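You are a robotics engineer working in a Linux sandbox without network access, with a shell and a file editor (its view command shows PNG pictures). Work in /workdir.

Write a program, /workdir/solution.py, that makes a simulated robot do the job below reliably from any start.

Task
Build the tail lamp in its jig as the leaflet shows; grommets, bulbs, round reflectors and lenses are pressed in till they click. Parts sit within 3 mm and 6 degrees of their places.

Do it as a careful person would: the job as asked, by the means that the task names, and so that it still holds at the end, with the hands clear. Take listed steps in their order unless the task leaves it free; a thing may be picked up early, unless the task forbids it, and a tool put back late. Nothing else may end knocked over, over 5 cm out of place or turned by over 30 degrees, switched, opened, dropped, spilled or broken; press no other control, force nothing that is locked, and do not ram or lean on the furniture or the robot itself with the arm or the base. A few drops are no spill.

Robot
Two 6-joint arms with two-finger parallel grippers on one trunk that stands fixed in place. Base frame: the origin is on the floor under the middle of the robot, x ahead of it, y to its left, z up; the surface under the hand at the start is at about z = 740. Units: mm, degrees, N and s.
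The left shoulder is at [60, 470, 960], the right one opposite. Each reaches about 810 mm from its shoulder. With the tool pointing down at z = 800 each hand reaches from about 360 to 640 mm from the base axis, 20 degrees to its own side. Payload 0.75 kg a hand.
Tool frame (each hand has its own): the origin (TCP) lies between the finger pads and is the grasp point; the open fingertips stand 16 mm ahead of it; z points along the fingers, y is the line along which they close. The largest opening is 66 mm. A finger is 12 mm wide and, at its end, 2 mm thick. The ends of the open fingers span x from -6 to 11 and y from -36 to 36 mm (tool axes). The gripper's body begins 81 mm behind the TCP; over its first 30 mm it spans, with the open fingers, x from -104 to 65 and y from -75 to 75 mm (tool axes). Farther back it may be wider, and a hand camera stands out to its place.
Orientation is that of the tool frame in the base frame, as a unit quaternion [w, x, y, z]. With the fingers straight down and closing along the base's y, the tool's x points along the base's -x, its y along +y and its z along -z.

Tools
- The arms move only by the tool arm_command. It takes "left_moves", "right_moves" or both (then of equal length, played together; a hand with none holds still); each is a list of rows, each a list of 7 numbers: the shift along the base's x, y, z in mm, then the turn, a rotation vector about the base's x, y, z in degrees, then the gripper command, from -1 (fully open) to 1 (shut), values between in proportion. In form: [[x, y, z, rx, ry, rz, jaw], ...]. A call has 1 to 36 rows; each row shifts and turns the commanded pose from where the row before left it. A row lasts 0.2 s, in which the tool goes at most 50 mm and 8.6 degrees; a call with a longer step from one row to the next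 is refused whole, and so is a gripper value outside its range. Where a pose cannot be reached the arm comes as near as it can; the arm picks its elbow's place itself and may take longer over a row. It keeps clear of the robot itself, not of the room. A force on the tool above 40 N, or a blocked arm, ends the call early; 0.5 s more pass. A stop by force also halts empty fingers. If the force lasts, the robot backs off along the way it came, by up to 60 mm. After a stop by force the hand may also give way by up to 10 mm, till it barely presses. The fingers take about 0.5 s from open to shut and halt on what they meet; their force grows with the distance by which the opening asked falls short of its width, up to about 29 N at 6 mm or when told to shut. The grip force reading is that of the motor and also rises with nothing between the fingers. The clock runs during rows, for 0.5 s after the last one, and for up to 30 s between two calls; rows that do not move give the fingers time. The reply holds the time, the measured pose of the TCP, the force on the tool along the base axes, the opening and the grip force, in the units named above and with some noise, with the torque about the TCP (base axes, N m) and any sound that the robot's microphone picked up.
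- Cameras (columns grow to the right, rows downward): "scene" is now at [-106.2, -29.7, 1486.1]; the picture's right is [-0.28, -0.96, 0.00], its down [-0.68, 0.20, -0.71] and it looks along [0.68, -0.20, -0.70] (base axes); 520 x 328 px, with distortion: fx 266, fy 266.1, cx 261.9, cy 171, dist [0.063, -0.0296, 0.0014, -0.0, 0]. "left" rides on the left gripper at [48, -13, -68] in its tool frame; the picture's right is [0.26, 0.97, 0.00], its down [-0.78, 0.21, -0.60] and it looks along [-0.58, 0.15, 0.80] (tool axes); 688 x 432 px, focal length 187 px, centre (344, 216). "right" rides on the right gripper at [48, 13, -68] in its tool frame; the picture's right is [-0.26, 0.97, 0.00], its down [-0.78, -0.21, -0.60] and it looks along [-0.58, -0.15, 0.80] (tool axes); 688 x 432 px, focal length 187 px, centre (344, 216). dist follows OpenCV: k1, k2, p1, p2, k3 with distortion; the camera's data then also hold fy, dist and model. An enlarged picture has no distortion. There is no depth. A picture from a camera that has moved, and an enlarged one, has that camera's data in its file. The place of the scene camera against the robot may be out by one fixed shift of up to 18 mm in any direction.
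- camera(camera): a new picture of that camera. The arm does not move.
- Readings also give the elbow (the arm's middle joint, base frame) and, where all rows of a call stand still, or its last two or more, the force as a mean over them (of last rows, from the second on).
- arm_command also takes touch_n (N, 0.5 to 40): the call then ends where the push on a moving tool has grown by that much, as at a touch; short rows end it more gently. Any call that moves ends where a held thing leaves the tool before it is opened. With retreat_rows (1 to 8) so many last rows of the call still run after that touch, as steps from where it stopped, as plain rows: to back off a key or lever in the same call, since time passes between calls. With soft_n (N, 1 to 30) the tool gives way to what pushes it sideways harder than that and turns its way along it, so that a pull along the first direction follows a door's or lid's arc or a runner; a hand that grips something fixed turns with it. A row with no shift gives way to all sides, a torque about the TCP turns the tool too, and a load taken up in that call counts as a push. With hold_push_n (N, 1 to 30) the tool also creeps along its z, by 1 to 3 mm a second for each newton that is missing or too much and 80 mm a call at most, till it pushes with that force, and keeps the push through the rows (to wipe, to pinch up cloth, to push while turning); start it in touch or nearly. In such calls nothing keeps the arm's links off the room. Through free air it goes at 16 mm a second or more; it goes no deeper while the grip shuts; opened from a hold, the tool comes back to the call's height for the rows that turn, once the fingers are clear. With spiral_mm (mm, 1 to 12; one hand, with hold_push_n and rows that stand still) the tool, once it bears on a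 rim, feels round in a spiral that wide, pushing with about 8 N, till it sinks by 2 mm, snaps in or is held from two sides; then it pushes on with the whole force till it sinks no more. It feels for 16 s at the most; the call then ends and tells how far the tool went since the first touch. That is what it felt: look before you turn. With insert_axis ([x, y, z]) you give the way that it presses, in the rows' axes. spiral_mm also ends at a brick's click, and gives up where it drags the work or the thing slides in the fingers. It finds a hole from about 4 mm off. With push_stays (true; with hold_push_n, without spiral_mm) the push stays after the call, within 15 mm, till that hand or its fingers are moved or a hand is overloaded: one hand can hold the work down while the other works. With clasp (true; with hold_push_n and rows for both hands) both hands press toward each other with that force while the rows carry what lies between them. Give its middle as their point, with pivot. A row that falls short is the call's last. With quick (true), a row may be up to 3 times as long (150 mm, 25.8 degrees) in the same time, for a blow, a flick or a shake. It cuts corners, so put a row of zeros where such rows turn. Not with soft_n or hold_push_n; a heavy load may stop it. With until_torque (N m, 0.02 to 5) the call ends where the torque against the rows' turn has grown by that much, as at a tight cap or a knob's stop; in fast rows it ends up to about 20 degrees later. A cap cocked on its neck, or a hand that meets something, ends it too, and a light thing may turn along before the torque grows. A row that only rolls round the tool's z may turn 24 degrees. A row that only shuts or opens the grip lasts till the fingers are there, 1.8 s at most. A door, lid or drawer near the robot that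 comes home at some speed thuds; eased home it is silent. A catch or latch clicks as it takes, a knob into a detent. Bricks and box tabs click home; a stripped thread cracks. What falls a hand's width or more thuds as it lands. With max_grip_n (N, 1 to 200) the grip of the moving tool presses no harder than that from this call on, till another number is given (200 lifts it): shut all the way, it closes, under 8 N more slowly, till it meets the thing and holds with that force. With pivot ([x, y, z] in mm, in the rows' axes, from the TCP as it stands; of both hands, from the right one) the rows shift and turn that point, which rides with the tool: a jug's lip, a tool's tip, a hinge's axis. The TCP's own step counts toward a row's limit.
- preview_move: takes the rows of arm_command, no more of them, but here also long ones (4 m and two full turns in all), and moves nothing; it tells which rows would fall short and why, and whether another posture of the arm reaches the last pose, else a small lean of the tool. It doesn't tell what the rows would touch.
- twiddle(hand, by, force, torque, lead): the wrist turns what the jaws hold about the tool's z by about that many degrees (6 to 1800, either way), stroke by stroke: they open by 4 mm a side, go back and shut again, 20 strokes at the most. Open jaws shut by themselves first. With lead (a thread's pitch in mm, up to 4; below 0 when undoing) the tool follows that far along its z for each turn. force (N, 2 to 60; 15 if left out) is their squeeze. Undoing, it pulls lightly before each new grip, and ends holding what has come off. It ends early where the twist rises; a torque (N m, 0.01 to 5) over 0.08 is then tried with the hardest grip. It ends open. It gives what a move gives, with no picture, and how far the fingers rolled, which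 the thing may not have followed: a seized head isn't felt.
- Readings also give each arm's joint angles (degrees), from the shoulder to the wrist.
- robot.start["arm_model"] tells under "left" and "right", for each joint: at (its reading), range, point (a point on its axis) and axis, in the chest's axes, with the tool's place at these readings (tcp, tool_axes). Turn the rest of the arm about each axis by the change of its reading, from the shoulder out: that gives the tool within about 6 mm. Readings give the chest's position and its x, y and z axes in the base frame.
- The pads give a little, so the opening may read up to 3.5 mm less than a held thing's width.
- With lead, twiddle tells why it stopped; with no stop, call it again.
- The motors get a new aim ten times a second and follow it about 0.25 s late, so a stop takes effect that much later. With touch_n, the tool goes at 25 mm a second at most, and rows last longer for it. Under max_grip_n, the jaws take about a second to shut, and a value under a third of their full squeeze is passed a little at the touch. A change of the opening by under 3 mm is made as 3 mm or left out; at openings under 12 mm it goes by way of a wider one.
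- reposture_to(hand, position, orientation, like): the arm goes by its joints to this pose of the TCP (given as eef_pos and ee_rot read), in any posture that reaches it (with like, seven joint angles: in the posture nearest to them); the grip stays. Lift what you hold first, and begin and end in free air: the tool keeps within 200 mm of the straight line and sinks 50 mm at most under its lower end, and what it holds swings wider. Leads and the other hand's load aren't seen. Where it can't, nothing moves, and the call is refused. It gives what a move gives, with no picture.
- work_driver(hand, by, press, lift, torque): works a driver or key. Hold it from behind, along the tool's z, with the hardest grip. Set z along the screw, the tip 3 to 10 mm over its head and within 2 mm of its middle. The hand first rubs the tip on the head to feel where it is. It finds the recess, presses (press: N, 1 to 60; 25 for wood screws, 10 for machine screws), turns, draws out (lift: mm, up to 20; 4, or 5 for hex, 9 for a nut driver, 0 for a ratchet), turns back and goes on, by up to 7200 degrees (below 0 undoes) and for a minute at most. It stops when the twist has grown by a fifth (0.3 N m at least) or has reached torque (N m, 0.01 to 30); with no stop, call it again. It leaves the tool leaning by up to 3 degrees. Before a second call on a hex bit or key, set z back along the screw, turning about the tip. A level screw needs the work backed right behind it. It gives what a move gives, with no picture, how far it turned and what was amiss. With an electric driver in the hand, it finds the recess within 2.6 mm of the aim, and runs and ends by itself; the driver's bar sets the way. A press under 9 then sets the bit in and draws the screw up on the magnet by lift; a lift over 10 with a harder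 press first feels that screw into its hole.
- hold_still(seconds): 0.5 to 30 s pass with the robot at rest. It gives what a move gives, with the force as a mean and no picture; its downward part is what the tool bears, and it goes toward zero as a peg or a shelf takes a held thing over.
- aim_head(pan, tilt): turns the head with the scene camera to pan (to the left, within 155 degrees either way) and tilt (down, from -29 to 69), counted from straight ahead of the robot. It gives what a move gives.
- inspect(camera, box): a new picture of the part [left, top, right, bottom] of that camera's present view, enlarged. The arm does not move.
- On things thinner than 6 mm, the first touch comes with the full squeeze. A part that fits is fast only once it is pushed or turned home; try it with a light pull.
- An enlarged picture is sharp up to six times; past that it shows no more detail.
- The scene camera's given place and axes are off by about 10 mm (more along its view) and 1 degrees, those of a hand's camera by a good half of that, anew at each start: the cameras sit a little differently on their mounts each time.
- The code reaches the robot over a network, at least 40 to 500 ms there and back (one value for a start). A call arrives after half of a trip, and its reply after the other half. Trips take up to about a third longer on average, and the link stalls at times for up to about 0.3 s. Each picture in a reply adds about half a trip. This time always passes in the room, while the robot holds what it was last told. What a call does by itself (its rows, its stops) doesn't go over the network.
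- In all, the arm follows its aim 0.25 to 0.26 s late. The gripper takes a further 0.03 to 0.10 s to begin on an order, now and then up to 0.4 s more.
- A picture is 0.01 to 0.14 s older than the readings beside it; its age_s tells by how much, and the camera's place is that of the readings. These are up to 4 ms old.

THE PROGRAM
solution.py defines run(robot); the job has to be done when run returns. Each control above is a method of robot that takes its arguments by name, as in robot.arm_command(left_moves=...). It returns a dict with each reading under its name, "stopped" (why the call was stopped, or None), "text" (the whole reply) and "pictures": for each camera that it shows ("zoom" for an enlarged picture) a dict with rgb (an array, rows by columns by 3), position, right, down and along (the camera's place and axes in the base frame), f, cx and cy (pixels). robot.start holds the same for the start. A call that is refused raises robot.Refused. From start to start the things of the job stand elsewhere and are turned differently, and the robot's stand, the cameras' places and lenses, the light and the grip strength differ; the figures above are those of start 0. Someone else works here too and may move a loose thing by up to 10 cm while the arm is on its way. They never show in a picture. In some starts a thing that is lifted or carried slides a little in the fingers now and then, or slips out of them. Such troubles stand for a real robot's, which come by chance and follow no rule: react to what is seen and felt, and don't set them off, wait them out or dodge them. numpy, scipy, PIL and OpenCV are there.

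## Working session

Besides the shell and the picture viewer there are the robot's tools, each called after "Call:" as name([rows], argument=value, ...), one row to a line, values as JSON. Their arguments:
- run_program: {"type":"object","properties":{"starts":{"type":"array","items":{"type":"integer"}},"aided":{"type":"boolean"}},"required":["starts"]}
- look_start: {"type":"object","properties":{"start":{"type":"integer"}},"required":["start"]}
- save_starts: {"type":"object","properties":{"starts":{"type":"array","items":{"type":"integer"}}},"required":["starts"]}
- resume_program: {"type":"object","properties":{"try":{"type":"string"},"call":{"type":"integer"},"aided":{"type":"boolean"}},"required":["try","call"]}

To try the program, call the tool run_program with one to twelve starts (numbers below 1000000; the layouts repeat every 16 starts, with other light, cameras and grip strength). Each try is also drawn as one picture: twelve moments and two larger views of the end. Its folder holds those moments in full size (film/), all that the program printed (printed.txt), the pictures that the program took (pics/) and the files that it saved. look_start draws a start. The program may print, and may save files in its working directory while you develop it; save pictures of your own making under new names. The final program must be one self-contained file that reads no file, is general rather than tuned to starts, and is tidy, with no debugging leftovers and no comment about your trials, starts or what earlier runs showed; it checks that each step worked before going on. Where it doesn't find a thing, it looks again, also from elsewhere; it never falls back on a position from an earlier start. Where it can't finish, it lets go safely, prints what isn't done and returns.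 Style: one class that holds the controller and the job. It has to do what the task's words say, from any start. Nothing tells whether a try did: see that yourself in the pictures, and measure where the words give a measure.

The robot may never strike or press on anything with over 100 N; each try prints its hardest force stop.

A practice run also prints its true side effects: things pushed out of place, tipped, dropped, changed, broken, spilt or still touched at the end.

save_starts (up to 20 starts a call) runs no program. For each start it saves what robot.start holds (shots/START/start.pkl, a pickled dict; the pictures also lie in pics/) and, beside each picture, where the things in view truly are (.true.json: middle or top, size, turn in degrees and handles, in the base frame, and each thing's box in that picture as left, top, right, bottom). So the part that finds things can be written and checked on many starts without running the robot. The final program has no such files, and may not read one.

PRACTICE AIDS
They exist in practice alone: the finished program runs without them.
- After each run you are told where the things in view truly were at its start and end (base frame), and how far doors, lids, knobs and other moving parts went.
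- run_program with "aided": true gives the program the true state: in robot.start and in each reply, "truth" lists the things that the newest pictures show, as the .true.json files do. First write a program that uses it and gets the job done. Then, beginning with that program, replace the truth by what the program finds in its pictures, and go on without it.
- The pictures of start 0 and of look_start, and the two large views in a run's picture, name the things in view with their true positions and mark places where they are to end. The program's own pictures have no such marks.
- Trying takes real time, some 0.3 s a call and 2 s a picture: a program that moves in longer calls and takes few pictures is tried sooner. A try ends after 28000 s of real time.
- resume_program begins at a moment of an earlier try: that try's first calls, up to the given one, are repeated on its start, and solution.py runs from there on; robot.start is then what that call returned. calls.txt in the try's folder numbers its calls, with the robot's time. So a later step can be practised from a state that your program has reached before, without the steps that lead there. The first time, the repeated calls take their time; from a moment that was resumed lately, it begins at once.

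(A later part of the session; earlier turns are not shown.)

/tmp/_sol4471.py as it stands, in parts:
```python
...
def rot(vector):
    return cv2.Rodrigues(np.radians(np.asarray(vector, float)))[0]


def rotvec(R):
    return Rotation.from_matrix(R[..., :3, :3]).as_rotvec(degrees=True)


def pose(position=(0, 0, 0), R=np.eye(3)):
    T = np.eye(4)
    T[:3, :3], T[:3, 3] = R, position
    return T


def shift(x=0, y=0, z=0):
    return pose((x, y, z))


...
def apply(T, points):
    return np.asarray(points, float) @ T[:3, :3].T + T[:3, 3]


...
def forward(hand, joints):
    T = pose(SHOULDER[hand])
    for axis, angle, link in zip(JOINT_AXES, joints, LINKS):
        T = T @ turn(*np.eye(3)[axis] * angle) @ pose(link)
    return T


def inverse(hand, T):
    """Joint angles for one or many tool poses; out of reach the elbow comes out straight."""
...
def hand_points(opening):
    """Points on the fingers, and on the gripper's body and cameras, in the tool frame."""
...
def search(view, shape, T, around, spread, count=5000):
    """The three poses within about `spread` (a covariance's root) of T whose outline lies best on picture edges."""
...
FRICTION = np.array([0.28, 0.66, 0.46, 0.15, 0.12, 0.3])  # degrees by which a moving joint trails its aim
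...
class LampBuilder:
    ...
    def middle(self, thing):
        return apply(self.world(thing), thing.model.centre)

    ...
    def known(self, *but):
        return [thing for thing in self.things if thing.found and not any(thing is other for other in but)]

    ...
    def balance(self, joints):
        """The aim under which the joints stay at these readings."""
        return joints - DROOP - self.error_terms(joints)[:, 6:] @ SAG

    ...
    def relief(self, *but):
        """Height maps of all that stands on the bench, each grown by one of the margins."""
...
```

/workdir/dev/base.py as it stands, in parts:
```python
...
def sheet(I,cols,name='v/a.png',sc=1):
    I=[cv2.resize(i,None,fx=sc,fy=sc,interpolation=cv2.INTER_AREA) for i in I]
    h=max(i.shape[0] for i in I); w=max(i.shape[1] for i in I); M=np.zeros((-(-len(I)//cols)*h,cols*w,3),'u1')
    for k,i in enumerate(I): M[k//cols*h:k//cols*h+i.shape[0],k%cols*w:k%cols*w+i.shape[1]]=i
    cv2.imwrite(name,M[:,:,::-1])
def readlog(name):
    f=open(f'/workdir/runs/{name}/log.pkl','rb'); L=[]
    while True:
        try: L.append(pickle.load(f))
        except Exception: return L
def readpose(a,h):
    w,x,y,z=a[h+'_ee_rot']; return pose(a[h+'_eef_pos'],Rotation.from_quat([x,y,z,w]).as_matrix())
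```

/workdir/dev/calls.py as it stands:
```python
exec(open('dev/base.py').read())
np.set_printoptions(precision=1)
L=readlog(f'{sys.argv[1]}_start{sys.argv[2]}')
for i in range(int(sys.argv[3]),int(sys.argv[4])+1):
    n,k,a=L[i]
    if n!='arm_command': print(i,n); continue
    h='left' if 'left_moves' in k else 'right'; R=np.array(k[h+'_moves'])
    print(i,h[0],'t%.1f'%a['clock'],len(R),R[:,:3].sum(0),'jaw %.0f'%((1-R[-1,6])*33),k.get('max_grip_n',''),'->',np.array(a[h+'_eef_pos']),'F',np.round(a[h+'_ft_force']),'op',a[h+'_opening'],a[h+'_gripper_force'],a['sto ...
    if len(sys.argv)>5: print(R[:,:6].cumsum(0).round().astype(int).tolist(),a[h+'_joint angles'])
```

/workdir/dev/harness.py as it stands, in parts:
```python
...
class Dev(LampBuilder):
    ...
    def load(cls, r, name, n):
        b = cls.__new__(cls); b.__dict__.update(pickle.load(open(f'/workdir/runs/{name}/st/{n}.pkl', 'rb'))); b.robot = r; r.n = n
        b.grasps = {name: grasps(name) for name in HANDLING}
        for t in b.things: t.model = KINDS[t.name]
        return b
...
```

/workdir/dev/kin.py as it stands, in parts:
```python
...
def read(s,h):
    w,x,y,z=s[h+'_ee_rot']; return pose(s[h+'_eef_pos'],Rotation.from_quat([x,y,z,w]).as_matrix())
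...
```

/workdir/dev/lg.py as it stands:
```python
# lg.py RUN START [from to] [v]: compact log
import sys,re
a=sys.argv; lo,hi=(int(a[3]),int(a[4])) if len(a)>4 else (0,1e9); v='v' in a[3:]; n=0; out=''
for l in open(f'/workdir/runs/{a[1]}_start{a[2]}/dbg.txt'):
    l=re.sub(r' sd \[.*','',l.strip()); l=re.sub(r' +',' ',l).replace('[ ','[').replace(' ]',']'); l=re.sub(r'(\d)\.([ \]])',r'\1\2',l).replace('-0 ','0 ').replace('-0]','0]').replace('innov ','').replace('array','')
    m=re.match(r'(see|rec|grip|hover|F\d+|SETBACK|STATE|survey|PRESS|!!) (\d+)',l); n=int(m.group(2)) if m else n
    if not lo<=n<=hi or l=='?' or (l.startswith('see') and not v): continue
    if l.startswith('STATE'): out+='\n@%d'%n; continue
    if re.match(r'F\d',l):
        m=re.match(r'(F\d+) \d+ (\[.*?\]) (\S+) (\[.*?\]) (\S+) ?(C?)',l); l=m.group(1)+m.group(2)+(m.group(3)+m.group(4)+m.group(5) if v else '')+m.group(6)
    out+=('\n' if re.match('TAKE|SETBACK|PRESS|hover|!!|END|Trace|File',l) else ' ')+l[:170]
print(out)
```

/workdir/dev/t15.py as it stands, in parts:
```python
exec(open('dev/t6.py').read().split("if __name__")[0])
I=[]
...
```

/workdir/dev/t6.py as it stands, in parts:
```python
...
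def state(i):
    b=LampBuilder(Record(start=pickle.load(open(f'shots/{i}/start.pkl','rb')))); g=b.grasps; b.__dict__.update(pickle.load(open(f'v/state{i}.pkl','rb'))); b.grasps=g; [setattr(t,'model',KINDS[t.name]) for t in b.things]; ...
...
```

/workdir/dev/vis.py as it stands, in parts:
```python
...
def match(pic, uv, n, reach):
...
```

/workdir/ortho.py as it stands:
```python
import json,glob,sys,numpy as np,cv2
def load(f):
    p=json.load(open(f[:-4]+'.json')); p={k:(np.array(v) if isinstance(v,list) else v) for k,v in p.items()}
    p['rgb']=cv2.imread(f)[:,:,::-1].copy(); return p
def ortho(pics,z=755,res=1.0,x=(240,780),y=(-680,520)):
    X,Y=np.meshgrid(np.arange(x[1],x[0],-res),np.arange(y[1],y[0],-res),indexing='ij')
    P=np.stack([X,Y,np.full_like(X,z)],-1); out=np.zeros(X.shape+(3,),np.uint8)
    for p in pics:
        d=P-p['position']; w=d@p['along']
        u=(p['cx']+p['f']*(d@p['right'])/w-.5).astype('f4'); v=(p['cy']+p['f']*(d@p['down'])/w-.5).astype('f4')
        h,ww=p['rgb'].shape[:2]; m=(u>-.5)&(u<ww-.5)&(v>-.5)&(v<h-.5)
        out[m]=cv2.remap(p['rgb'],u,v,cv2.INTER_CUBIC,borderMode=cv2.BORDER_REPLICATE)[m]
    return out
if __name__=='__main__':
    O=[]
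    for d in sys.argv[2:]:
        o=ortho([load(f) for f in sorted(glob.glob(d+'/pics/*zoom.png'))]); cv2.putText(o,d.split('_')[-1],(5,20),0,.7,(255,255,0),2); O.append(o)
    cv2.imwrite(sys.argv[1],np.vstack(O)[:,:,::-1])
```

Call:
run_program(starts=[8], aided=true)

```text
start 8: the program ran to its end; ended at 128 s after 325 calls; force stops 0; side effects: none; picture: runs/022_start8/film.png
truly, at the start (base frame, mm): lamp jig middle [428.0, -162.0, 756.0], turned -13.0 degrees; lamp housing middle [489.0, 192.0, 764.0], turned -81.0 degrees; reflector bowl middle [536.0, -318.0, 762.0], turned 39.0 degrees; reflector bowl middle [538.0, -404.0, 762.0], turned 165.0 degrees; reflector bowl middle [540.0, -472.0, 762.0], turned -18.0 degrees; reflector bowl middle [505.0, -538.0, 762.0], turned -90.0 degrees; steel collar middle [457.0, -357.0, 761.0], turned -179.0 degrees; steel collar middle [260.0, -429.0, 761.0], turned -22.0 degrees; steel collar middle [261.0, -337.0, 761.0], turned 91.0 degrees; amber bulb middle [382.0, -308.0, 770.0], turned 178.0 degrees; white bulb middle [349.0, -407.0, 770.0], turned 117.0 degrees; white bulb middle [430.0, -466.0, 772.0], turned -90.0 degrees; amber bulb middle [467.0, -594.0, 761.0], turned 57.0 degrees; amber lens middle [393.0, 96.0, 767.0], turned -81.0 degrees; red lens middle [373.0, 225.0, 767.0], turned -81.0 degrees; amber lens middle [309.0, 83.0, 767.0], turned -81.0 degrees
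truly, at the end (base frame, mm): lamp jig middle [428.0, -162.0, 756.0], turned -13.0 degrees; lamp housing middle [489.0, 192.0, 764.0], turned -81.0 degrees; reflector bowl middle [536.0, -318.0, 762.0], turned 39.0 degrees; reflector bowl middle [538.0, -404.0, 762.0], turned 165.0 degrees; reflector bowl middle [540.0, -472.0, 762.0], turned -18.0 degrees; reflector bowl middle [505.0, -538.0, 762.0], turned -90.0 degrees; steel collar middle [457.0, -357.0, 761.0], turned -179.0 degrees; steel collar middle [260.0, -429.0, 761.0], turned -22.0 degrees; steel collar middle [261.0, -337.0, 761.0], turned 91.0 degrees; amber bulb middle [382.0, -308.0, 770.0], turned 178.0 degrees; white bulb middle [349.0, -407.0, 770.0], turned 117.0 degrees; white bulb middle [430.0, -466.0, 772.0], turned -90.0 degrees; amber bulb middle [467.0, -594.0, 761.0], turned 57.0 degrees; amber lens middle [393.0, 96.0, 767.0], turned -81.0 degrees; red lens middle [373.0, 225.0, 767.0], turned -81.0 degrees; amber lens middle [309.0, 83.0, 767.0], turned -81.0 degrees
```

```bash
cd /workdir && cut -c1-1200 runs/022_start8/dbg.txt | head -12; wc -l src/*.py | tail -1
```

```text
('right', array([[  -0.2,    1. ,    0. ,  430. ],
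       [   1. ,    0.2,   -0. , -396.8],
       [  -0. ,    0. ,   -1. ,  782.5],
       [   0. ,    0. ,    0. ,    1. ]]), {'stopped': None, 'text': "right hand would fall short: row 21, 22, 23, 24, 25, 26, 27, 28, 29 (row 21: the arm would meet the robot's body; short by 12.0 mm and 0.0 degrees; no clear posture reaches the last pose from here)", 'right hand would fall short': "row 21, 22, 23, 24, 25, 26, 27, 28, 29 (row 21: the arm would meet the robot's body; short by 12.0 mm and 0.0 degrees; no clear posture reaches the last pose from here)", 'truth': [{'name': 'lamp jig', 'centre': [428.0, -162.0, 756.0], 'size': [276.0, 162.0, 32.0], 'yaw': -13.0, 'tilt': 0, 'foot_top_z': [740.0, 772.0]}, {'name': 'lamp housing', 'centre': [489.0, 192.0, 764.0], 'size': [248.0, 144.0, 30.0], 'yaw': -81.0, 'tilt': 0, 'foot_top_z': [749.0, 779.0]}, {'name': 'reflector bowl', 'centre': [536.0, -318.0, 762.0], 'size': [42.0, 42.0, 26.0], 'yaw': 39.0, 'tilt': 0, 'foot_top_z': [749.0, 775.0]}, {'name': 'reflector bowl', 'centre': [538.0, -404.0, 762.0], 'size': [42.0, 42.0, 26.0], 'yaw': 165.0, 'tilt': 0, 'foot_top_z': [749.0, 775.0]}, {'name': 'reflector bowl', 'centre': [540.0, -472.0, 762.0], 'size': [42.0, 42.0, 26.0], 'yaw': -18.0, 'tilt': 0, 'foot_top_z': [749.0, 775.0]}
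('right', array([[  -0.9,   -0.2,    0.3,  430. ],
       [  -0.2,    1. ,    0.1, -534.4],
       [  -0.4,    0. ,   -0.9,  824.3],
       [   0. ,    0. ,    0. ,    1. ]]), {'stopped': None, 'text': "right hand would fall short: row 20, 21, 22, 23, 24, 25, 26, 27, 28, 29 (row 20: the arm would meet the robot's body; short by 8.0 mm and 0.0 degrees; no clear posture reaches the last pose from here)", 'right hand would fall short': "row 20, 21, 22, 23, 24, 25, 26, 27, 28, 29 (row 20: the arm would meet the robot's body; short by 8.0 mm and 0.0 degrees; no clear posture reaches the last pose from here)", 'truth': [{'name': 'lamp jig', 'centre': [428.0, -162.0, 756.0], 'size': [276.0, 162.0, 32.0], 'yaw': -13.0, 'tilt': 0, 'foot_top_z': [740.0, 772.0]}, {'name': 'lamp housing', 'centre': [489.0, 192.0, 764.0], 'size': [248.0, 144.0, 30.0], 'yaw': -81.0, 'tilt': 0, 'foot_top_z': [749.0, 779.0]}, {'name': 'reflector bowl', 'centre': [536.0, -318.0, 762.0], 'size': [42.0, 42.0, 26.0], 'yaw': 39.0, 'tilt': 0, 'foot_top_z': [749.0, 775.0]}, {'name': 'reflector bowl', 'centre': [538.0, -404.0, 762.0], 'size': [42.0, 42.0, 26.0], 'yaw': 165.0, 'tilt': 0, 'foot_top_z': [749.0, 775.0]}, {'name': 'reflector bowl', 'centre': [540.0, -472.0, 762.0], 'size': [42.0, 42.0, 26.0], 'yaw': -18.0, 'tilt': 0, 'foot_top_z': [749.0, 7
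('left', array([[  0.6,   0.8,  -0. , 430. ],
       [  0.8,  -0.6,  -0. , -68.2],
       [ -0. ,   0. ,  -1. , 777.2],
       [  0. ,   0. ,   0. ,   1. ]]), {'stopped': None, 'text': 'left hand would fall short: row 1, 2, 3, 4, 5, 6, 7, 8, 9, 10, 20, 21, 22, 23, 24, 25, 26, 27, 28, 29 (row 1: joint 2 at its end (1 is at the shoulder); short by 63.0 mm and 16.0 degrees; no clear posture reaches the last pose from here)', 'left hand would fall short': 'row 1, 2, 3, 4, 5, 6, 7, 8, 9, 10, 20, 21, 22, 23, 24, 25, 26, 27, 28, 29 (row 1: joint 2 at its end (1 is at the shoulder); short by 63.0 mm and 16.0 degrees; no clear posture reaches the last pose from here)', 'truth': [{'name': 'lamp jig', 'centre': [428.0, -162.0, 756.0], 'size': [276.0, 162.0, 32.0], 'yaw': -13.0, 'tilt': 0, 'foot_top_z': [740.0, 772.0]}, {'name': 'lamp housing', 'centre': [489.0, 192.0, 764.0], 'size': [248.0, 144.0, 30.0], 'yaw': -81.0, 'tilt': 0, 'foot_top_z': [749.0, 779.0]}, {'name': 'reflector bowl', 'centre': [536.0, -318.0, 762.0], 'size': [42.0, 42.0, 26.0], 'yaw': 39.0, 'tilt': 0, 'foot_top_z': [749.0, 775.0]}, {'name': 'reflector bowl', 'centre': [538.0, -404.0, 762.0], 'size': [42.0, 42.0, 26.0], 'yaw': 165.0, 'tilt': 0, 'foot_top_z': [749.0, 775.0]}, {'name': 'reflector bowl', 'centre': [540.0, -472.0, 762.0], 'size'
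 1624 total
```

```bash
cd /workdir && cat > dev/t17.py <<'E'
exec(open('dev/base.py').read())
import re
import matplotlib; matplotlib.use('Agg')
E
python3 -c "import matplotlib" ; cat > dev/t17.py <<'E'
exec(open('dev/base.py').read())
import re
P=pickle.load(open('runs/022_start8/P.pkl','rb')); D=[]; other={}
for hand,T,a in P:
    m=re.search(r'\(row (\d+): (.*?); short by ([\d.]+) mm and ([\d.]+)',a['text'])
    if not m: other['none']=other.get('none',0)+1; continue
    k=int(m.group(1)); U=shift(-10*(k-1))@T
    if 'body' in m.group(2) and k>1: D.append((hand,shift(float(m.group(3)))@U,float(m.group(3))))
    else: other.setdefault(m.group(2),[]).append((k,inverse(hand,U).round().tolist(),m.group(3)))
for k,v in other.items(): print(k, v if type(v)==int else (len(v),[x for x in v if x[0]>1][:8]))
f,bd=hand_points(23)
R=[]
for hand,U,s in D:
    B=apply(U,bd); i=B[:,0].argmin(); w=apply(U,[0,0,-200]); R.append(np.r_[U[:3,3],B[i],bd[i],w,s])
R=np.array(R); R[:,[1,4,10]]*=np.where([h=='left' for h,_,_ in D],1,-1)[:,None]
R=R[np.argsort(R[:,4])]; pickle.dump((D,R),open('dev/self.pkl','wb'))
np.set_printoptions(precision=0)
for r in R[::3]: print(r.round().astype(int).tolist())
E
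python3 dev/t17.py
```

```text
joint 2 at its end (1 is at the shoulder) (45, [])
the arm can't take that pose from this posture (4, [])
joint 6 at its end (1 is at the shoulder) (3, [(14, [22.0, 14.0, 165.0, -139.0, 36.0, 179.0], '12.0'), (15, [28.0, 15.0, 160.0, 175.0, 27.0, -179.0], '11.0'), (17, [-12.0, 11.0, 165.0, -146.0, 29.0, 176.0], '10.0')])
none 8
[236, 35, 803, 151, -30, 899, -105, 22, -96, 236, 35, 1003, 6]
[215, -39, 807, 125, -20, 861, 67, -25, -78, 153, -43, 997, 5]
[225, -14, 806, 142, -6, 870, 67, 25, -78, 192, 0, 1002, 5]
[239, -7, 818, 152, 17, 887, 28, -75, -81, 220, 49, 1009, 9]
[226, 43, 828, 148, 29, 909, -26, 75, -81, 226, 43, 1028, 6]
[274, 54, 818, 168, 39, 856, 28, 75, -81, 162, 136, 961, 4]
[255, 40, 796, 160, 46, 858, 28, 75, -81, 208, 108, 978, 5]
[220, -10, 812, 180, 62, 890, -26, 75, -81, 299, 98, 961, 10]
[254, 34, 797, 160, 65, 853, 28, -75, -81, 216, 126, 971, 4]
[243, 90, 767, 167, 78, 851, 28, 75, -81, 253, 64, 965, 13]
[208, 73, 811, 169, 82, 909, 67, 25, -78, 278, 107, 995, 8]
[231, 102, 822, 152, 104, 903, 28, -75, -81, 233, 97, 1021, 11]
[267, 133, 809, 164, 114, 826, 67, -25, -78, 151, 80, 962, 7]
[254, 126, 818, 151, 127, 866, 28, -75, -81, 170, 39, 977, 4]
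[217, 58, 826, 193, 138, 903, 28, -75, -81, 320, 153, 968, 7]
[237, 183, 792, 166, 145, 873, 28, 75, -81, 237, 183, 992, 7]
[263, 101, 775, 177, 152, 830, 28, 75, -81, 244, 203, 947, 13]
[195, 140, 789, 151, 162, 883, 67, 25, -78, 252, 144, 981, 5]
[275, 183, 786, 180, 172, 847, -26, 75, -81, 227, 106, 965, 5]
[235, 146, 777, 170, 188, 861, -26, 75, -81, 269, 234, 953, 5]
[215, 205, 823, 131, 197, 887, 67, -25, -78, 180, 191, 1019, 5]
[215, 202, 818, 123, 207, 871, 67, -25, -78, 153, 189, 1008, 5]
[228, 158, 788, 174, 212, 872, 28, 75, -81, 282, 243, 960, 8]
[209, 216, 821, 138, 214, 899, 67, 25, -78, 209, 216, 1021, 9]
[218, 152, 775, 183, 224, 855, -26, 75, -81, 302, 241, 933, 8]
[236, 201, 784, 171, 239, 869, -26, 75, -81, 262, 238, 979, 6]
[244, 225, 788, 167, 243, 869, -26, -75, -81, 244, 225, 988, 4]
[218, 325, 794, 180, 252, 871, 28, 75, -81, 302, 215, 938, 8]
[268, 289, 778, 176, 260, 838, -26, 75, -81, 235, 204, 956, 8]
[224, 271, 793, 144, 262, 861, 67, 25, -78, 198, 277, 991, 4]
[264, 217, 765, 178, 270, 819, 28, 75, -81, 246, 321, 935, 4]
[232, 324, 826, 161, 280, 903, 28, 75, -81, 245, 184, 968, 12]
[257, 265, 787, 160, 282, 844, 28, -75, -81, 207, 349, 961, 7]
[235, 293, 814, 155, 288, 894, -26, 75, -81, 233, 286, 1014, 5]
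[230, 310, 795, 160, 296, 873, 67, -25, -78, 230, 310, 995, 10]
[197, 327, 789, 200, 302, 876, 58, -25, -65, 335, 326, 934, 7]
[278, 299, 767, 176, 307, 817, 28, -75, -81, 195, 222, 931, 8]
[236, 338, 804, 160, 314, 885, -26, 75, -81, 236, 338, 1004, 6]
[231, 307, 802, 149, 322, 867, 67, 25, -78, 200, 324, 999, 11]
[233, 335, 815, 153, 325, 896, 28, 75, -81, 233, 335, 1015, 13]
[221, 393, 785, 178, 331, 870, 28, 75, -81, 281, 346, 970, 11]
[254, 350, 800, 159, 351, 863, 28, 75, -81, 206, 414, 983, 4]
[221, 354, 793, 146, 361, 867, 67, 25, -78, 211, 351, 992, 11]
[220, 411, 826, 158, 368, 911, 28, 75, -81, 248, 381, 1021, 10]
[229, 396, 820, 152, 376, 901, 28, -75, -81, 229, 396, 1020, 9]
[229, 345, 807, 159, 382, 890, 28, -75, -81, 236, 352, 1007, 9]
[244, 371, 771, 165, 386, 852, 28, 75, -81, 244, 371, 971, 4]
[211, 397, 809, 153, 395, 898, 67, 25, -78, 243, 383, 1006, 11]
[224, 439, 824, 159, 400, 909, 28, 75, -81, 257, 349, 999, 4]
[241, 413, 804, 162, 404, 885, -26, -75, -81, 241, 412, 1004, 11]
[250, 436, 803, 163, 415, 874, 28, -75, -81, 233, 386, 996, 10]
[235, 376, 766, 176, 426, 850, 28, -75, -81, 282, 466, 938, 5]
[232, 421, 827, 158, 432, 912, -26, 75, -81, 237, 497, 1012, 12]
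[232, 484, 768, 172, 437, 853, 28, -75, -81, 261, 455, 964, 12]
[261, 456, 811, 163, 439, 866, 28, 75, -81, 181, 520, 983, 11]
[245, 466, 802, 168, 444, 883, 28, -75, -81, 245, 466, 1002, 5]
[219, 390, 823, 170, 450, 907, 28, -75, -81, 282, 474, 994, 9]
[248, 491, 820, 162, 454, 884, 28, -75, -81, 230, 417, 1005, 8]
[229, 402, 779, 172, 456, 862, 28, -75, -81, 280, 501, 945, 9]
[210, 458, 824, 171, 465, 922, 67, -25, -78, 279, 498, 1007, 10]
[241, 479, 800, 162, 469, 881, 28, 75, -81, 241, 479, 1000, 11]
[235, 431, 815, 167, 471, 897, 28, -75, -81, 260, 544, 978, 5]
[260, 463, 775, 169, 481, 840, 28, -75, -81, 208, 415, 962, 10]
[240, 511, 765, 160, 494, 833, 67, 25, -78, 214, 496, 963, 10]
[272, 505, 785, 171, 498, 838, 28, -75, -81, 206, 420, 953, 12]
[234, 530, 766, 168, 514, 847, 67, -25, -78, 241, 534, 966, 4]
[268, 550, 807, 168, 518, 853, 28, -75, -81, 211, 437, 963, 8]
[242, 504, 778, 168, 535, 859, 28, -75, -81, 242, 504, 978, 12]
[253, 561, 782, 160, 539, 844, 28, -75, -81, 218, 486, 964, 13]
[218, 610, 819, 176, 544, 901, 28, 75, -81, 292, 522, 982, 8]
[225, 541, 803, 154, 546, 881, 67, -25, -78, 225, 541, 1003, 5]
[246, 525, 781, 164, 550, 856, 28, -75, -81, 240, 556, 978, 6]
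[227, 553, 766, 168, 558, 854, 67, 25, -78, 254, 537, 963, 7]
[246, 574, 811, 151, 564, 873, 28, -75, -81, 202, 505, 993, 6]
[229, 573, 783, 150, 572, 853, 67, 25, -78, 209, 579, 981, 9]
[241, 581, 796, 161, 575, 877, 28, 75, -81, 241, 581, 996, 11]
[233, 569, 767, 163, 581, 845, 67, 25, -78, 233, 569, 967, 13]
[208, 577, 786, 137, 584, 864, 67, -25, -78, 208, 577, 986, 8]
[257, 569, 795, 159, 588, 849, 28, -75, -81, 203, 659, 965, 7]
[260, 607, 811, 155, 594, 852, 28, -75, -81, 155, 689, 959, 10]
[272, 584, 771, 176, 600, 811, 67, 25, -78, 192, 620, 950, 12]
[188, 591, 822, 118, 606, 900, 67, -25, -78, 188, 591, 1022, 8]
[229, 598, 795, 160, 611, 874, 67, 25, -78, 233, 596, 995, 9]
[224, 634, 801, 145, 622, 882, 28, 75, -81, 224, 634, 1001, 4]
[218, 584, 769, 172, 646, 853, 28, -75, -81, 284, 664, 939, 8]
[169, 623, 792, 96, 656, 873, 28, -75, -81, 169, 623, 992, 9]
[232, 614, 773, 140, 660, 820, -26, -75, -81, 196, 734, 929, 12]Traceback (most recent call last):
  File "<string>", line 1, in <module>
    import matplotlib
ModuleNotFoundError: No module named 'matplotlib'
```

```bash
cd /workdir && cat > dev/t18.py <<'E'
__name__='x'; exec(open('dev/t6.py').read())
I=[]
for i in range(16):
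    b=state(i); r=b.relief()[0]; im=np.dstack([((r-740)*4).clip(0,255),b.bench*70+((r-740)*2).clip(0,185),((r-740)).clip(0,255)]).astype('u1')[::-1,::-1].copy()
    ys=[b.middle(t)[1] for t in b.known()]
    cv2.putText(im,'%d ymin %d'%(i,min(ys)),(20,60),0,2,(255,255,255),4); I.append(im)
sheet(I,4,sc=.3)
E
python3 dev/t18.py
```

```text
(no output)
```

View /workdir/v/a.png

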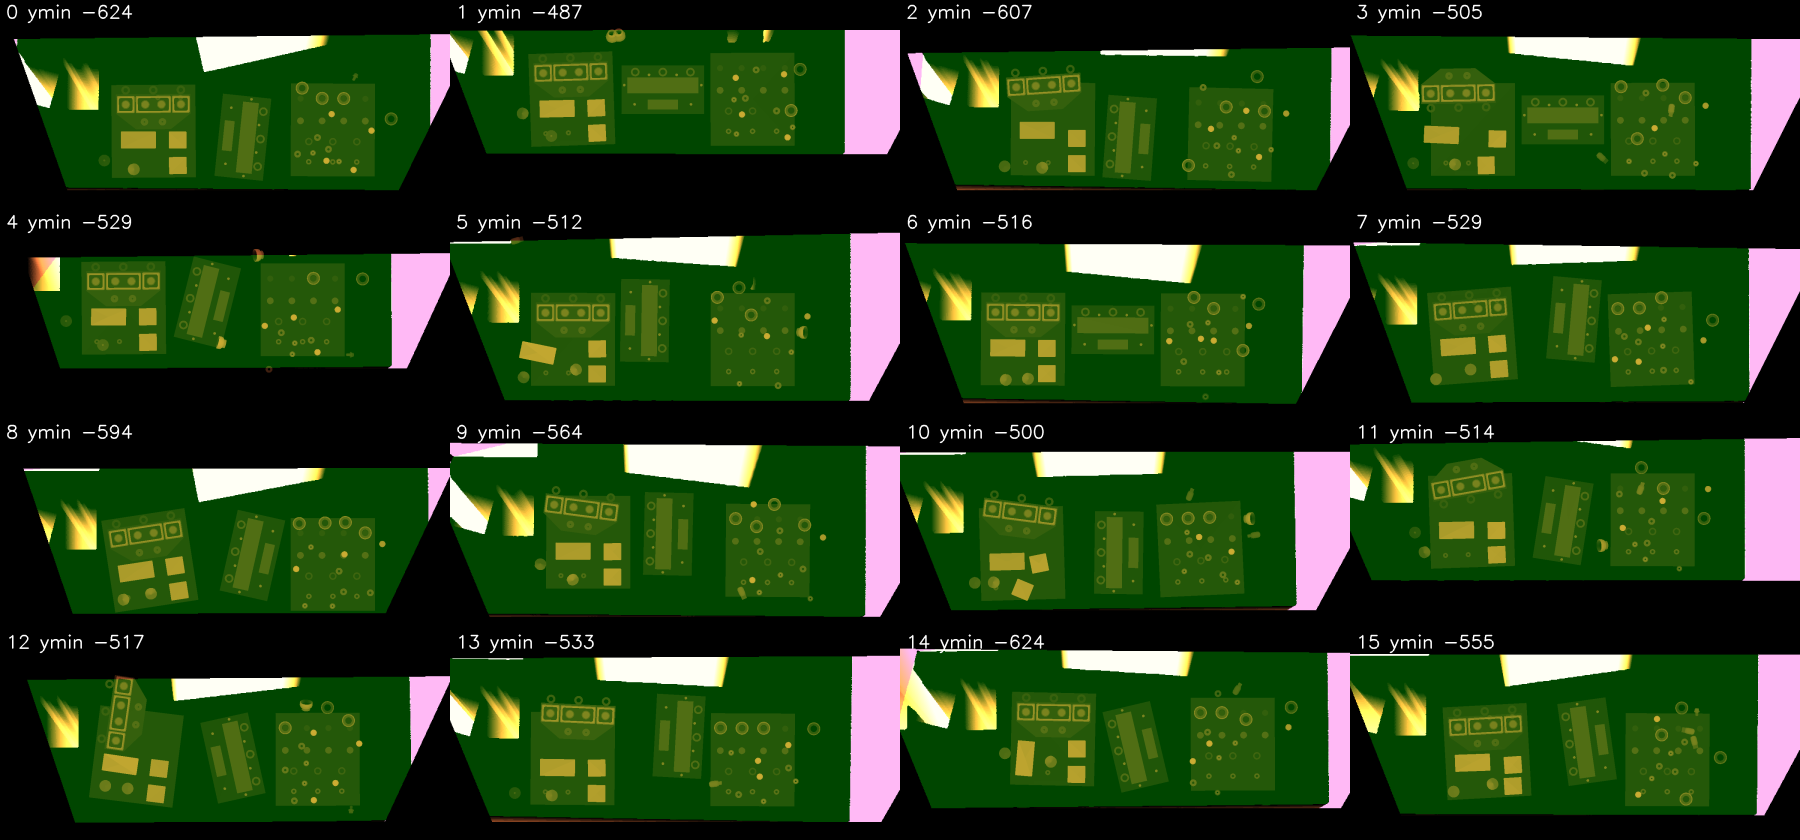

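```bash
cd /workdir; python3 dev/calls.py 021 8 192 201 v | cut -c1-400; python3 dev/calls.py 021 8 215 223 | cut -c1-300; python3 dev/lg.py 021 8 189 223 v
```

```text
192 r t381.9 4 [ 31.1   5.1 -42.3] jaw 66  -> [ 306.  -556.5  812.1] F [-5.  0.  1.] op 65.8 0.1  
[[14, 1, -5, 1, 3, 0], [23, 3, -23, 3, 7, 0], [31, 5, -42, 4, 11, -1], [31, 5, -42, 4, 11, -1]] [-19.1, 7.8, 0.0, 134.8, -0.7, 43.5, 4.5]
193 inspect
194 r t384.2 4 [ -0.1  -0.1 -19.7] jaw 31  -> [ 307.9 -556.8  793.6] F [-1.  0.  2.] op 30.8 0.0  
[[-2, 0, -2, 0, 0, 0], [-1, 0, -11, 0, 0, 0], [0, 0, -20, 0, 0, 0], [0, 0, -20, 0, 0, 0]] [-18.9, 11.7, 0.0, 134.7, -0.8, 40.1, 4.8]
195 r t385.5 2 [ 0.3  0.2 -0.3] jaw 31  -> [ 308.2 -556.5  792.5] F [-1.  1.  2.] op 30.8 0.0  
[[0, 0, 0, 0, 0, 0], [0, 0, 0, 0, 0, 0]] [-18.8, 11.9, 0.0, 134.7, -0.8, 40.0, 4.8]
196 r t386.7 2 [-0.2 -1.  -0.3] jaw 31  -> [ 308.2 -556.4  792.2] F [-3.  0.  2.] op 30.8 0.1  
[[0, -1, 0, 0, 0, 0], [0, -1, 0, 0, 0, 0]] [-18.8, 12.0, 0.0, 134.6, -0.8, 39.9, 4.8]
197 r t388.2 3 [ -0.2  -0.3 -10.5] jaw 31  -> [ 309.8 -557.   782.1] F [-2.  0.  0.] op 30.8 0.1  
[[-2, 0, -2, 0, 0, 0], [0, 0, -11, 0, 0, 0], [0, 0, -11, 0, 0, 0]] [-18.8, 14.0, 0.0, 134.6, -0.8, 37.7, 4.8]
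198 r t389.4 2 [ 0.1  0.2 -0.3] jaw 31  -> [ 309.8 -557.   782.1] F [-1. -0.  2.] op 30.8 0.1  
[[0, 0, 0, 0, 0, 0], [0, 0, 0, 0, 0, 0]] [-18.8, 14.0, 0.0, 134.6, -0.8, 37.7, 4.8]
199 r t390.6 2 [-0.   0.  -0.3] jaw 31  -> [ 310.1 -557.1  781.3] F [-0.  1.  3.] op 30.8 0.0  
[[0, 0, 0, 0, 0, 0], [0, 0, 0, 0, 0, 0]] [-18.8, 14.1, 0.0, 134.6, -0.9, 37.5, 4.8]
200 r t393.5 3 [0. 0. 0.] jaw 0 8 -> [ 309.5 -556.9  781. ] F [-2.  0.  2.] op 0.0 20.5  
[[0, 0, 0, 0, 0, 0], [0, 0, 0, 0, 0, 0], [0, 0, 0, 0, 0, 0]] [-18.8, 14.3, 0.0, 134.5, -0.8, 37.8, 4.9]
201 r t394.8 2 [-1.5 -0.4  8.8] jaw 0  -> [ 309.6 -557.4  787. ] F [ 4. -1. -3.] op 0.0 20.7  
[[-1, 0, 9, 0, 0, 0], [-1, 0, 9, 0, 0, 0]] [-18.8, 13.1, 0.0, 134.5, -1.0, 38.8, 4.9]
215 r t428.8 4 [ 34.6   1.8 -38.1] jaw 66  -> [ 304.4 -555.4  809.4] F [-4.  1.  0.] op 66.0 0.0  
216 inspect
217 r t431.2 4 [  0.1  -0.6 -19.6] jaw 31  -> [ 307.8 -555.9  790.5] F [-2.  0.  2.] op 31.0 0.0  
218 r t432.5 2 [-0.2 -1.2 -0.3] jaw 31  -> [ 307.2 -555.9  789.2] F [-1.  1.  1.] op 31.0 0.0  
219 r t433.7 2 [ 1.2  1.6 -1. ] jaw 31  -> [ 307.2 -555.5  788.4] F [-3.  2.  2.] op 31.0 0.0  
220 r t435.1 3 [ -0.1  -0.1 -11.3] jaw 31  -> [ 308.3 -557.1  777.5] F [-3.  1.  2.] op 31.0 0.1  
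221 r t436.4 2 [ 0.8  0.8 -0.2] jaw 31  -> [ 308.8 -556.4  777. ] F [-2.  1.  2.] op 31.0 0.0  
222 r t437.6 2 [-0.6 -2.1 -0.9] jaw 31  -> [ 309.6 -556.9  776.1] F [-2.  2.  2.] op 31.0 0.0  
223 r t440.1 3 [0. 0. 0.] jaw 0 8 -> [ 308.6 -557.1  775.7] F [-2.  0.  1.] op 19.4 7.0  

@189 EXAM grommet [303 -554 757] lean 1 cost 0.3 right see 191 bulb tray sc 0.88 [0.3 0.7 0.2 -0.5 -0.8 0] rec 191 grommet sc 0.71 m 1.11 lean 0 moved [0.3 0.3 0.3]
TAKE grommet right cost 0.3 gtilt -7 slant 7 seat [0 48] stop None see 193 grommet sc 0.80 [-0.7 0.3 -0.5 0.1 0.4 2.6] see 193 grommet sc 0.80 [-0.7 0.4 -0.5 0.3 0.2 2.4] grip 200 0.0 20.5
SETBACK 200 the fingers did not close on the grommet survey 212 missing ['white bulb']
@212 EXAM grommet [302 -554 757] lean 1 cost 0.3 right see 214 bulb tray sc 0.85 [0.1 0.3 -0.4 -0.2 0 -0.1] rec 214 grommet sc 0.69 m 1.09 lean 0 moved [0.5 0 0]
TAKE grommet right cost 0.3 gtilt -7 slant 7 seat [0 48] stop None see 216 grommet sc 0.80 [-0.3 0.1 -0.5 -0.2 0.1 3.6] see 216 grommet sc 0.80 [-0.3 0 -0.5 -0.5 0.2 2.8] grip 223 19.4 7.0
```

```bash
cd /workdir && cat > dev/t19.py <<'E'
exec(open('dev/base.py').read())
import re
np.set_printoptions(precision=1)
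name=sys.argv[1]; L=readlog(name); push={int(m.group(1)) for l in open(f'runs/{name}/dbg.txt') for m in [re.match(r'\s*F\d+ (\d+)',l)] if m}
b=LampBuilder(Record(start=pickle.load(open('shots/0/start.pkl','rb'))))
h='right'; aim=forward(h,b.balance(inverse(h,readpose(L[0][2],h)))); qp=inverse(h,readpose(L[0][2],h))
for i,(n,k,a) in enumerate(L):
    if n!='arm_command' or h+'_moves' not in k: continue
    R=np.array(k[h+'_moves'])
    for r in R: aim=pose(aim[:3,3]+r[:3],rot(r[3:6])@aim[:3,:3])
    q=inverse(h,readpose(a,h))
    if a['stopped']: aim=readpose(a,h)
    lead=(4*(q-qp)).clip(-FRICTION,FRICTION); qp=q
    E=forward(h,b.balance(q)+lead)
    if i not in push and int(sys.argv[2])<=i<=int(sys.argv[3]) and abs(R[:,:3]).sum()>8: print(i,'len %3d'%norm(R[:,:3],axis=1).sum(),'dz%3d'%R[-2,2],np.round(a[h+'_eef_pos']),E[:3,3]-aim[:3,3],rotvec(E@inv(aim)),rotvec(inv(aim)@E))
E
python3 dev/t19.py 021_start8 20 330
```

```text
25 len 453 dz-18 [ 363. -228.  875.] [-1.7 -0.4 -3.6] [-0.4  0.5 -0.2] [0.  0.7 0.2]
28 len 301 dz -1 [ 325. -506.  856.] [-0.  -1.7 -0.3] [-0.5 -0.3 -0.2] [0.6 0.1 0.2]
31 len 361 dz  4 [ 356. -178.  889.] [-0.3  0.4 -5. ] [-0.   0.1 -0.1] [0.1 0.1 0. ]
33 len 248 dz -4 [ 324. -411.  880.] [ 0.5 -0.4 -2.1] [ 0.3 -0.1 -0.2] [-0.2  0.   0.4]
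35 len 195 dz  0 [ 425. -253.  866.] [ 0.3  0.5 -2. ] [-0.3  0.2  0.2] [-0.2  0.3 -0.2]
37 len 126 dz -4 [ 413. -143.  811.] [-1.  0. -1.] [0.1 0.5 0.4] [ 0.   0.5 -0.4]
39 len  24 dz -8 [ 413. -143.  792.] [ 0.8 -0.9 -1. ] [ 0.   0.3 -0.4] [0.1 0.3 0.4]
40 len  26 dz -8 [ 414. -143.  766.] [ 1.4 -1.3 -0.7] [ 0.2  0.6 -0.4] [-0.   0.7  0.4]
56 len  56 dz -9 [380. -52. 769.] [ 1.   0.5 -1.8] [-0.1  0.3 -0.1] [0.2 0.3 0.1]
58 len  89 dz  8 [380. -52. 846.] [-0.4  0.6 -2.6] [-0.2  0.5  0.1] [ 0.2  0.5 -0. ]
60 len 668 dz  1 [ 248. -561. 1078.] [-3.2  0.5 -0.6] [-0.4 -0.1 -0.4] [ 0.4 -0.1  0.4]
91 len 329 dz-18 [ 411. -501.  815.] [ 1.4  0.7 -4. ] [-0.2 -0.3 -0. ] [ 0.3  0.3 -0.1]
93 len 110 dz-24 [ 375. -451.  801.] [1.7 0.4 3.3] [-0.7 -1.1 -0.3] [0.8 1.1 0.1]
95 len  18 dz -6 [ 376. -450.  782.] [-4.   3.3 -5.3] [-0.5  0.4  0.6] [-0.7  0.3 -0.4]
96 len   9 dz  8 [ 377. -450.  783.] [-1.5 -0.4 -3.8] [-0.3 -0.2  0. ] [ 0.   0.4 -0.1]
98 len  22 dz-19 [ 373. -449.  772.] [-2.7  1.2 -4.9] [-0.2  0.  -0.1] [-0.1  0.2  0.1]
99 len  14 dz 10 [ 374. -451.  774.] [-1.3 -0.7 -2.7] [-0.4  0.   0.1] [-0.2  0.4 -0. ]
102 len  32 dz  7 [ 377. -450.  803.] [ 0.2 -0.9 -3.5] [-0.4 -0.1 -0.2] [0.  0.4 0.2]
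103 len 576 dz-27 [489.  -6. 821.] [-1.9  7.3  8.4] [ 0.5 -0.7  0.1] [ 0.4 -0.8 -0.2]
105 len  16 dz -9 [490.  -7. 804.] [-0.5  1.8  1.7] [-0.  -0.4  0.1] [ 0.3 -0.1 -0.2]
106 len   5 dz  0 [491.  -8. 802.] [1.3 0.5 0.6] [-0.4 -0.6  0.4] [ 0.6  0.1 -0.5]
110 len   5 dz  4 [490.  -9. 799.] [0.4 1.7 2.3] [-0.1 -0.1 -0. ] [ 0.1  0.  -0. ]
115 len  25 dz 23 [491.  -8. 786.] [ 1.   0.4 -2.7] [-0.   0.2 -0.6] [-0.1  0.1  0.7]
117 len  39 dz  7 [494.  -7. 815.] [2.5 0.9 1.5] [ 0.3 -0.7 -0.4] [ 0.6 -0.6  0.2]
118 len 311 dz-14 [ 472. -222.  788.] [ 5.4 -1.1  9.5] [ 0.3 -1.8 -0.7] [1.8 0.6 0.3]
120 len  28 dz -4 [ 476. -230.  761.] [ 1.  -1.  -1.7] [-0.3 -0.5 -0.1] [ 0.3  0.5 -0.1]
121 len   8 dz  7 [ 476. -228.  763.] [ 0.9  1.1 -0.5] [-0.2 -0.3 -0. ] [ 0.1  0.4 -0.1]
123 len  10 dz  8 [ 476. -229.  758.] [ 0.6 -0.1  0.1] [-0.1 -0.3 -0.1] [ 0.2  0.2 -0. ]
125 len  41 dz  9 [ 474. -230.  792.] [-2.1  0.6 -4.3] [-0.3  0.1  0.3] [-0.4  0.2 -0.1]
126 len  28 dz  8 [ 472. -232.  817.] [-5.6 -1.7 -7.8] [-0.8  0.9  0.1] [-1.   0.3  0.6]
127 len 521 dz  5 [ 249. -563. 1078.] [-1.3 -0.  -0.3] [-0.4 -0.3 -0. ] [ 0.3 -0.3  0. ]
136 len 550 dz-10 [ 411. -214.  807.] [ 1.4  7.5 -0.6] [ 0.6 -0.   0.2] [-0.6  0.2  0. ]
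138 len  69 dz -3 [ 477. -225.  795.] [ 2.8 -0.8 -1.1] [ 0.5  0.3 -0.7] [0.  0.5 0.8]
140 len  24 dz -8 [ 475. -222.  775.] [ 0.2  1.8 -1.8] [ 0.3  0.  -0.2] [-0.1  0.2  0.3]
141 len  17 dz 14 [ 475. -224.  775.] [ -2.3  -0.8 -10.3] [-0.3  1.3 -0.3] [1.  0.9 0. ]
142 len  22 dz-21 [ 475. -224.  766.] [-0.3  0.2 -2.7] [ 0.   0.5 -0.4] [0.3 0.4 0.3]
144 len  41 dz 11 [ 475. -222.  794.] [-0.8  2.6 -2. ] [0.1 0.5 0. ] [ 0.1  0.5 -0.1]
145 len 300 dz-27 [490.  -9. 816.] [0.3 5.8 7.3] [ 0.6 -1.1 -0.1] [ 0.9 -0.8 -0.2]
147 len  21 dz-13 [490. -11. 799.] [-0.4  0.3 -4.1] [-0.4  0.2  0. ] [-0.1  0.4 -0. ]
150 len   5 dz  0 [490. -12. 799.] [1.1 1.4 1.9] [-0.1 -0.4  0.3] [ 0.3 -0.  -0.4]
151 len   6 dz -3 [489. -14. 795.] [ 3.7 -2.6 -1. ] [ 0.1  0.  -0.1] [-0.1 -0.1  0.1]
152 len  10 dz  9 [489. -13. 796.] [-0.4  0.1 -3.7] [-0.7 -0.1 -0. ] [ 0.3  0.7 -0.1]
157 len  15 dz 13 [490. -14. 788.] [ 2.7 -1.6 -3.5] [-0.5  0.1  0.1] [-0.   0.5 -0.1]
161 len  45 dz  7 [491. -13. 819.] [ 0.3  0.5 -3.7] [-0.5  0.1 -0.1] [0.1 0.5 0.1]
164 len  38 dz -8 [491.   2. 802.] [-1.1  1.7  2.1] [-0.1 -0.5 -0.1] [ 0.5  0.  -0. ]
174 len  79 dz 36 [488.  -2. 801.] [-3.8  1.  10.1] [ 0.9 -1.4 -0.4] [ 1.2 -1.2  0.3]
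175 len  39 dz  8 [488.  -2. 836.] [-3.1  0.1  5.5] [ 1.2 -1.1  0.1] [ 0.8 -1.4 -0.2]
178 len  41 dz -9 [492.   3. 816.] [-1.9  0.8 11.6] [ 1.2 -0.9 -0.2] [ 0.7 -1.4  0.1]
179 len  15 dz -8 [491.   2. 812.] [-1.4  3.5 20. ] [ 1.9 -2.2 -0.2] [ 1.7 -2.4  0. ]
180 len  12 dz -6 [490.   1. 812.] [-1.9  3.3 19. ] [ 2.  -1.7  0. ] [ 1.2 -2.3 -0.1]
181 len  12 dz -6 [490.   1. 814.] [ 0.5  2.  19.7] [ 1.8 -1.8 -0.2] [ 1.4 -2.1  0. ]
188 len  69 dz 32 [481.  -8. 793.] [-5.5  2.8  9.1] [ 1.  -0.9  0. ] [ 0.7 -1.2 -0.1]
189 len  37 dz  8 [480.  -8. 828.] [-0.5  1.1 11.9] [ 1.1 -1.   0.2] [ 0.7 -1.3 -0.2]
190 len 716 dz -1 [ 280. -561.  855.] [-0.7  0.2 15.1] [-1.9 -1.6 -0.3] [ 1.2 -2.2  0.1]
192 len  55 dz-19 [ 306. -556.  812.] [-2.7  2.  11.3] [-1.3 -0.8  0.2] [ 0.9 -1.2 -0.1]
194 len  20 dz -8 [ 308. -557.  794.] [-4.1  2.2 10.8] [-1.3 -0.4  0.4] [ 1.  -0.9 -0.2]
197 len  11 dz -8 [ 310. -557.  782.] [-0.3  0.9 11.3] [-1.5 -0.9  0.3] [ 1.1 -1.4 -0.2]
201 len   8 dz  8 [ 310. -557.  787.] [ 3.1 -0.3 14.1] [-1.7 -1.5  0.5] [ 1.  -2.  -0.4]
203 len  49 dz  9 [ 308. -558.  833.] [-1.9 -0.5 12.3] [-1.6 -1.1  0.3] [ 1.1 -1.6 -0.2]
204 len 273 dz 28 [ 247. -563. 1090.] [-2.7  1.7 15.3] [-1.2 -1.9 -0.2] [ 1.1 -2.   0.3]
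213 len 258 dz-30 [ 276. -558.  851.] [-3.3  3.4 11.5] [-1.  -0.6 -0. ] [ 0.7 -0.9 -0.1]
215 len  54 dz-18 [ 304. -555.  809.] [-4.7  2.7 10.5] [-1.5 -0.4  0.3] [ 1.2 -1.  -0.1]
217 len  22 dz -7 [ 308. -556.  790.] [-7.6  5.5  8.5] [-1.2 -0.1  0.1] [ 1.1 -0.5  0. ]
220 len  12 dz -6 [ 308. -557.  778.] [-4.4 -0.5  9.5] [-1.2 -0.6  0.3] [ 1.  -1.  -0.2]
224 len  38 dz 10 [ 308. -558.  809.] [-2.2  1.4 11.7] [-1.7 -1.   0.4] [ 1.2 -1.6 -0.3]
225 len 714 dz-26 [399. -11. 820.] [-1.9  7.8 18.4] [-0.6  0.4  0. ] [ 0.5 -0.6  0. ]
227 len  16 dz -9 [400. -12. 805.] [-2.3  3.9 13.9] [-1.6  0.5  0.3] [ 0.7 -1.5 -0.3]
230 len   6 dz  0 [399. -13. 802.] [-2.3  0.3 13.4] [-1.7  0.7  0.1] [ 0.9 -1.6 -0.1]
238 len  26 dz 23 [399. -14. 786.] [-1.1  2.5 12.9] [-1.3  0.6  0.1] [ 0.7 -1.3 -0.1]
242 len  41 dz  7 [399. -15. 814.] [-0.9  1.   9.8] [-1.7  0.6 -0.1] [ 0.7 -1.6  0.1]
245 len  33 dz -9 [398. -10. 797.] [-1.7  3.2 13.4] [-1.4  0.5  0.2] [ 0.7 -1.4 -0.2]
251 len  57 dz 24 [398.  -9. 793.] [-0.5  4.1 12.6] [-1.3  0.5  0.1] [ 0.7 -1.3 -0.1]
252 len  35 dz  8 [398. -10. 814.] [-1.5  2.4  9.2] [-1.5  0.6 -0.1] [ 0.7 -1.5  0.1]
253 len 576 dz -6 [ 286. -481.  846.] [-1.8  1.  14.1] [-1.  -1.9 -0.1] [ 1.  -1.9  0. ]
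255 len  55 dz-16 [ 310. -466.  802.] [-4.4  2.3 11. ] [-0.8 -1.1  0.3] [ 0.9 -1.  -0.1]
257 len  21 dz -7 [ 313. -465.  782.] [-3.3  4.7 10.3] [-1.1 -1.3  0.5] [ 1.2 -1.2 -0.3]
258 len  10 dz-10 [ 312. -465.  772.] [-3.   2.7 10.6] [-0.9 -1.1  0.3] [ 0.9 -1.1 -0.1]
260 len  36 dz 10 [ 311. -466.  800.] [-5.9  2.3  9.6] [-1.1 -1.2 -0.1] [ 1.1 -1.2  0.3]
261 len 581 dz-27 [308.  -8. 812.] [-1.8  9.4 17.7] [-1.   0.3  0.2] [ 0.6 -0.8 -0.1]
263 len  16 dz -7 [310. -11. 797.] [ 1.3  2.8 14.3] [-1.7  0.4 -0.2] [ 0.8 -1.5  0.3]
264 len  13 dz 11 [309. -12. 795.] [-1.2  0.4  5.3] [-2.5  0.8  0.1] [ 1.5 -2.1 -0. ]
266 len  11 dz-10 [309. -13. 792.] [-2.9 -2.9  9.6] [-2.2  0.5  0.2] [ 1.1 -2.  -0.1]
272 len  25 dz 21 [308. -12. 784.] [ 0.5  3.4 13.7] [-1.5  0.3 -0.2] [ 0.7 -1.4  0.3]
276 len  41 dz  7 [309. -11. 813.] [-0.5  1.  11.7] [-1.7  0.4 -0. ] [ 0.9 -1.5  0.1]
279 len  34 dz -7 [306.  -7. 797.] [-1.3  3.4 14.3] [-1.4  0.4 -0.3] [ 0.8 -1.3  0.4]
280 len   7 dz  3 [307.  -8. 797.] [-2.6  4.1 15.4] [-1.3 -0.   0.3] [ 0.4 -1.2 -0.3]
285 len  44 dz 37 [307.  -9. 792.] [ 1.   1.4 14.6] [-1.3  0.5 -0.5] [ 0.8 -1.1  0.5]
286 len  34 dz  8 [307. -10. 816.] [-3.5  2.6 11.8] [-1.8  0.2  0.3] [ 0.7 -1.6 -0.3]
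287 len 426 dz -1 [ 401. -381.  825.] [-0.1  2.5 13.2] [-0.8 -1.8 -0.3] [ 1.1 -1.6  0.2]
289 len  69 dz -5 [ 459. -356.  811.] [-0.1  1.7 11.5] [-0.4 -1.9 -0.5] [ 1.1 -1.7  0.4]
291 len  24 dz -8 [ 460. -357.  792.] [ 0.3  0.8 11.3] [-0.4 -2.1 -0.5] [ 1.1 -1.8  0.4]
292 len  17 dz 13 [ 459. -356.  792.] [-1.4  1.4  9.3] [-0.5 -1.4 -0.2] [ 0.9 -1.2  0. ]
293 len  25 dz-23 [ 459. -355.  781.] [-1.5  3.4 10.5] [-0.2 -1.8 -0. ] [ 0.8 -1.6 -0.1]
297 len  46 dz  9 [ 460. -356.  816.] [-0.5  1.8 11.6] [-0.3 -1.7 -0.2] [ 0.9 -1.5  0. ]
298 len 432 dz 15 [ 249. -563. 1080.] [-1.8  0.8 14.1] [-1.2 -1.9 -0.3] [ 1.1 -1.9  0.4]
307 len 424 dz  5 [ 400. -335.  826.] [-3.4  3.3  8.8] [-1.9 -0.8 -0.4] [ 1.3 -1.6 -0.1]
309 len  68 dz -2 [ 458. -359.  812.] [-1.2  0.8 11.5] [-1.8 -0.4 -0.3] [ 0.8 -1.7  0.1]
311 len  22 dz -7 [ 461. -357.  794.] [ 3.4  3.4 14.3] [-1.6 -0.8 -0.4] [ 0.3 -1.8  0.3]
312 len   7 dz  6 [ 458. -358.  792.] [-2.9  0.3  9.4] [-1.8  0.4 -0.6] [ 1.4 -1.3  0.4]
313 len   7 dz  2 [ 459. -358.  792.] [-5.7 -2.1  7. ] [-2.1  0.5 -0.5] [ 1.7 -1.3  0.2]
314 len  18 dz-17 [ 461. -357.  784.] [-1.9  0.8 11.8] [-1.9 -0.5 -0.2] [ 0.8 -1.8  0. ]
317 len  41 dz  7 [ 460. -357.  812.] [-1.5  3.5 11.5] [-1.7 -0.  -0.4] [ 1.  -1.4  0.2]
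318 len 429 dz-13 [398.  -2. 834.] [-2.7  8.7 19.8] [ 2.  -2.3  0. ] [ 1.3 -2.8 -0.2]
320 len  16 dz -9 [401.  -4. 817.] [ 0.8  3.9 16.1] [ 1.7 -1.7 -0.4] [ 0.9 -2.3  0.3]
323 len   6 dz -1 [400.  -2. 813.] [-1.3  2.9 14.4] [ 1.2 -1.9  0.1] [ 1.3 -1.9 -0.1]
324 len   5 dz -2 [403.  -3. 813.] [ 2.2  4.4 20.4] [ 2.3 -2.4 -0.9] [ 1.3 -3.1  0.8]
```

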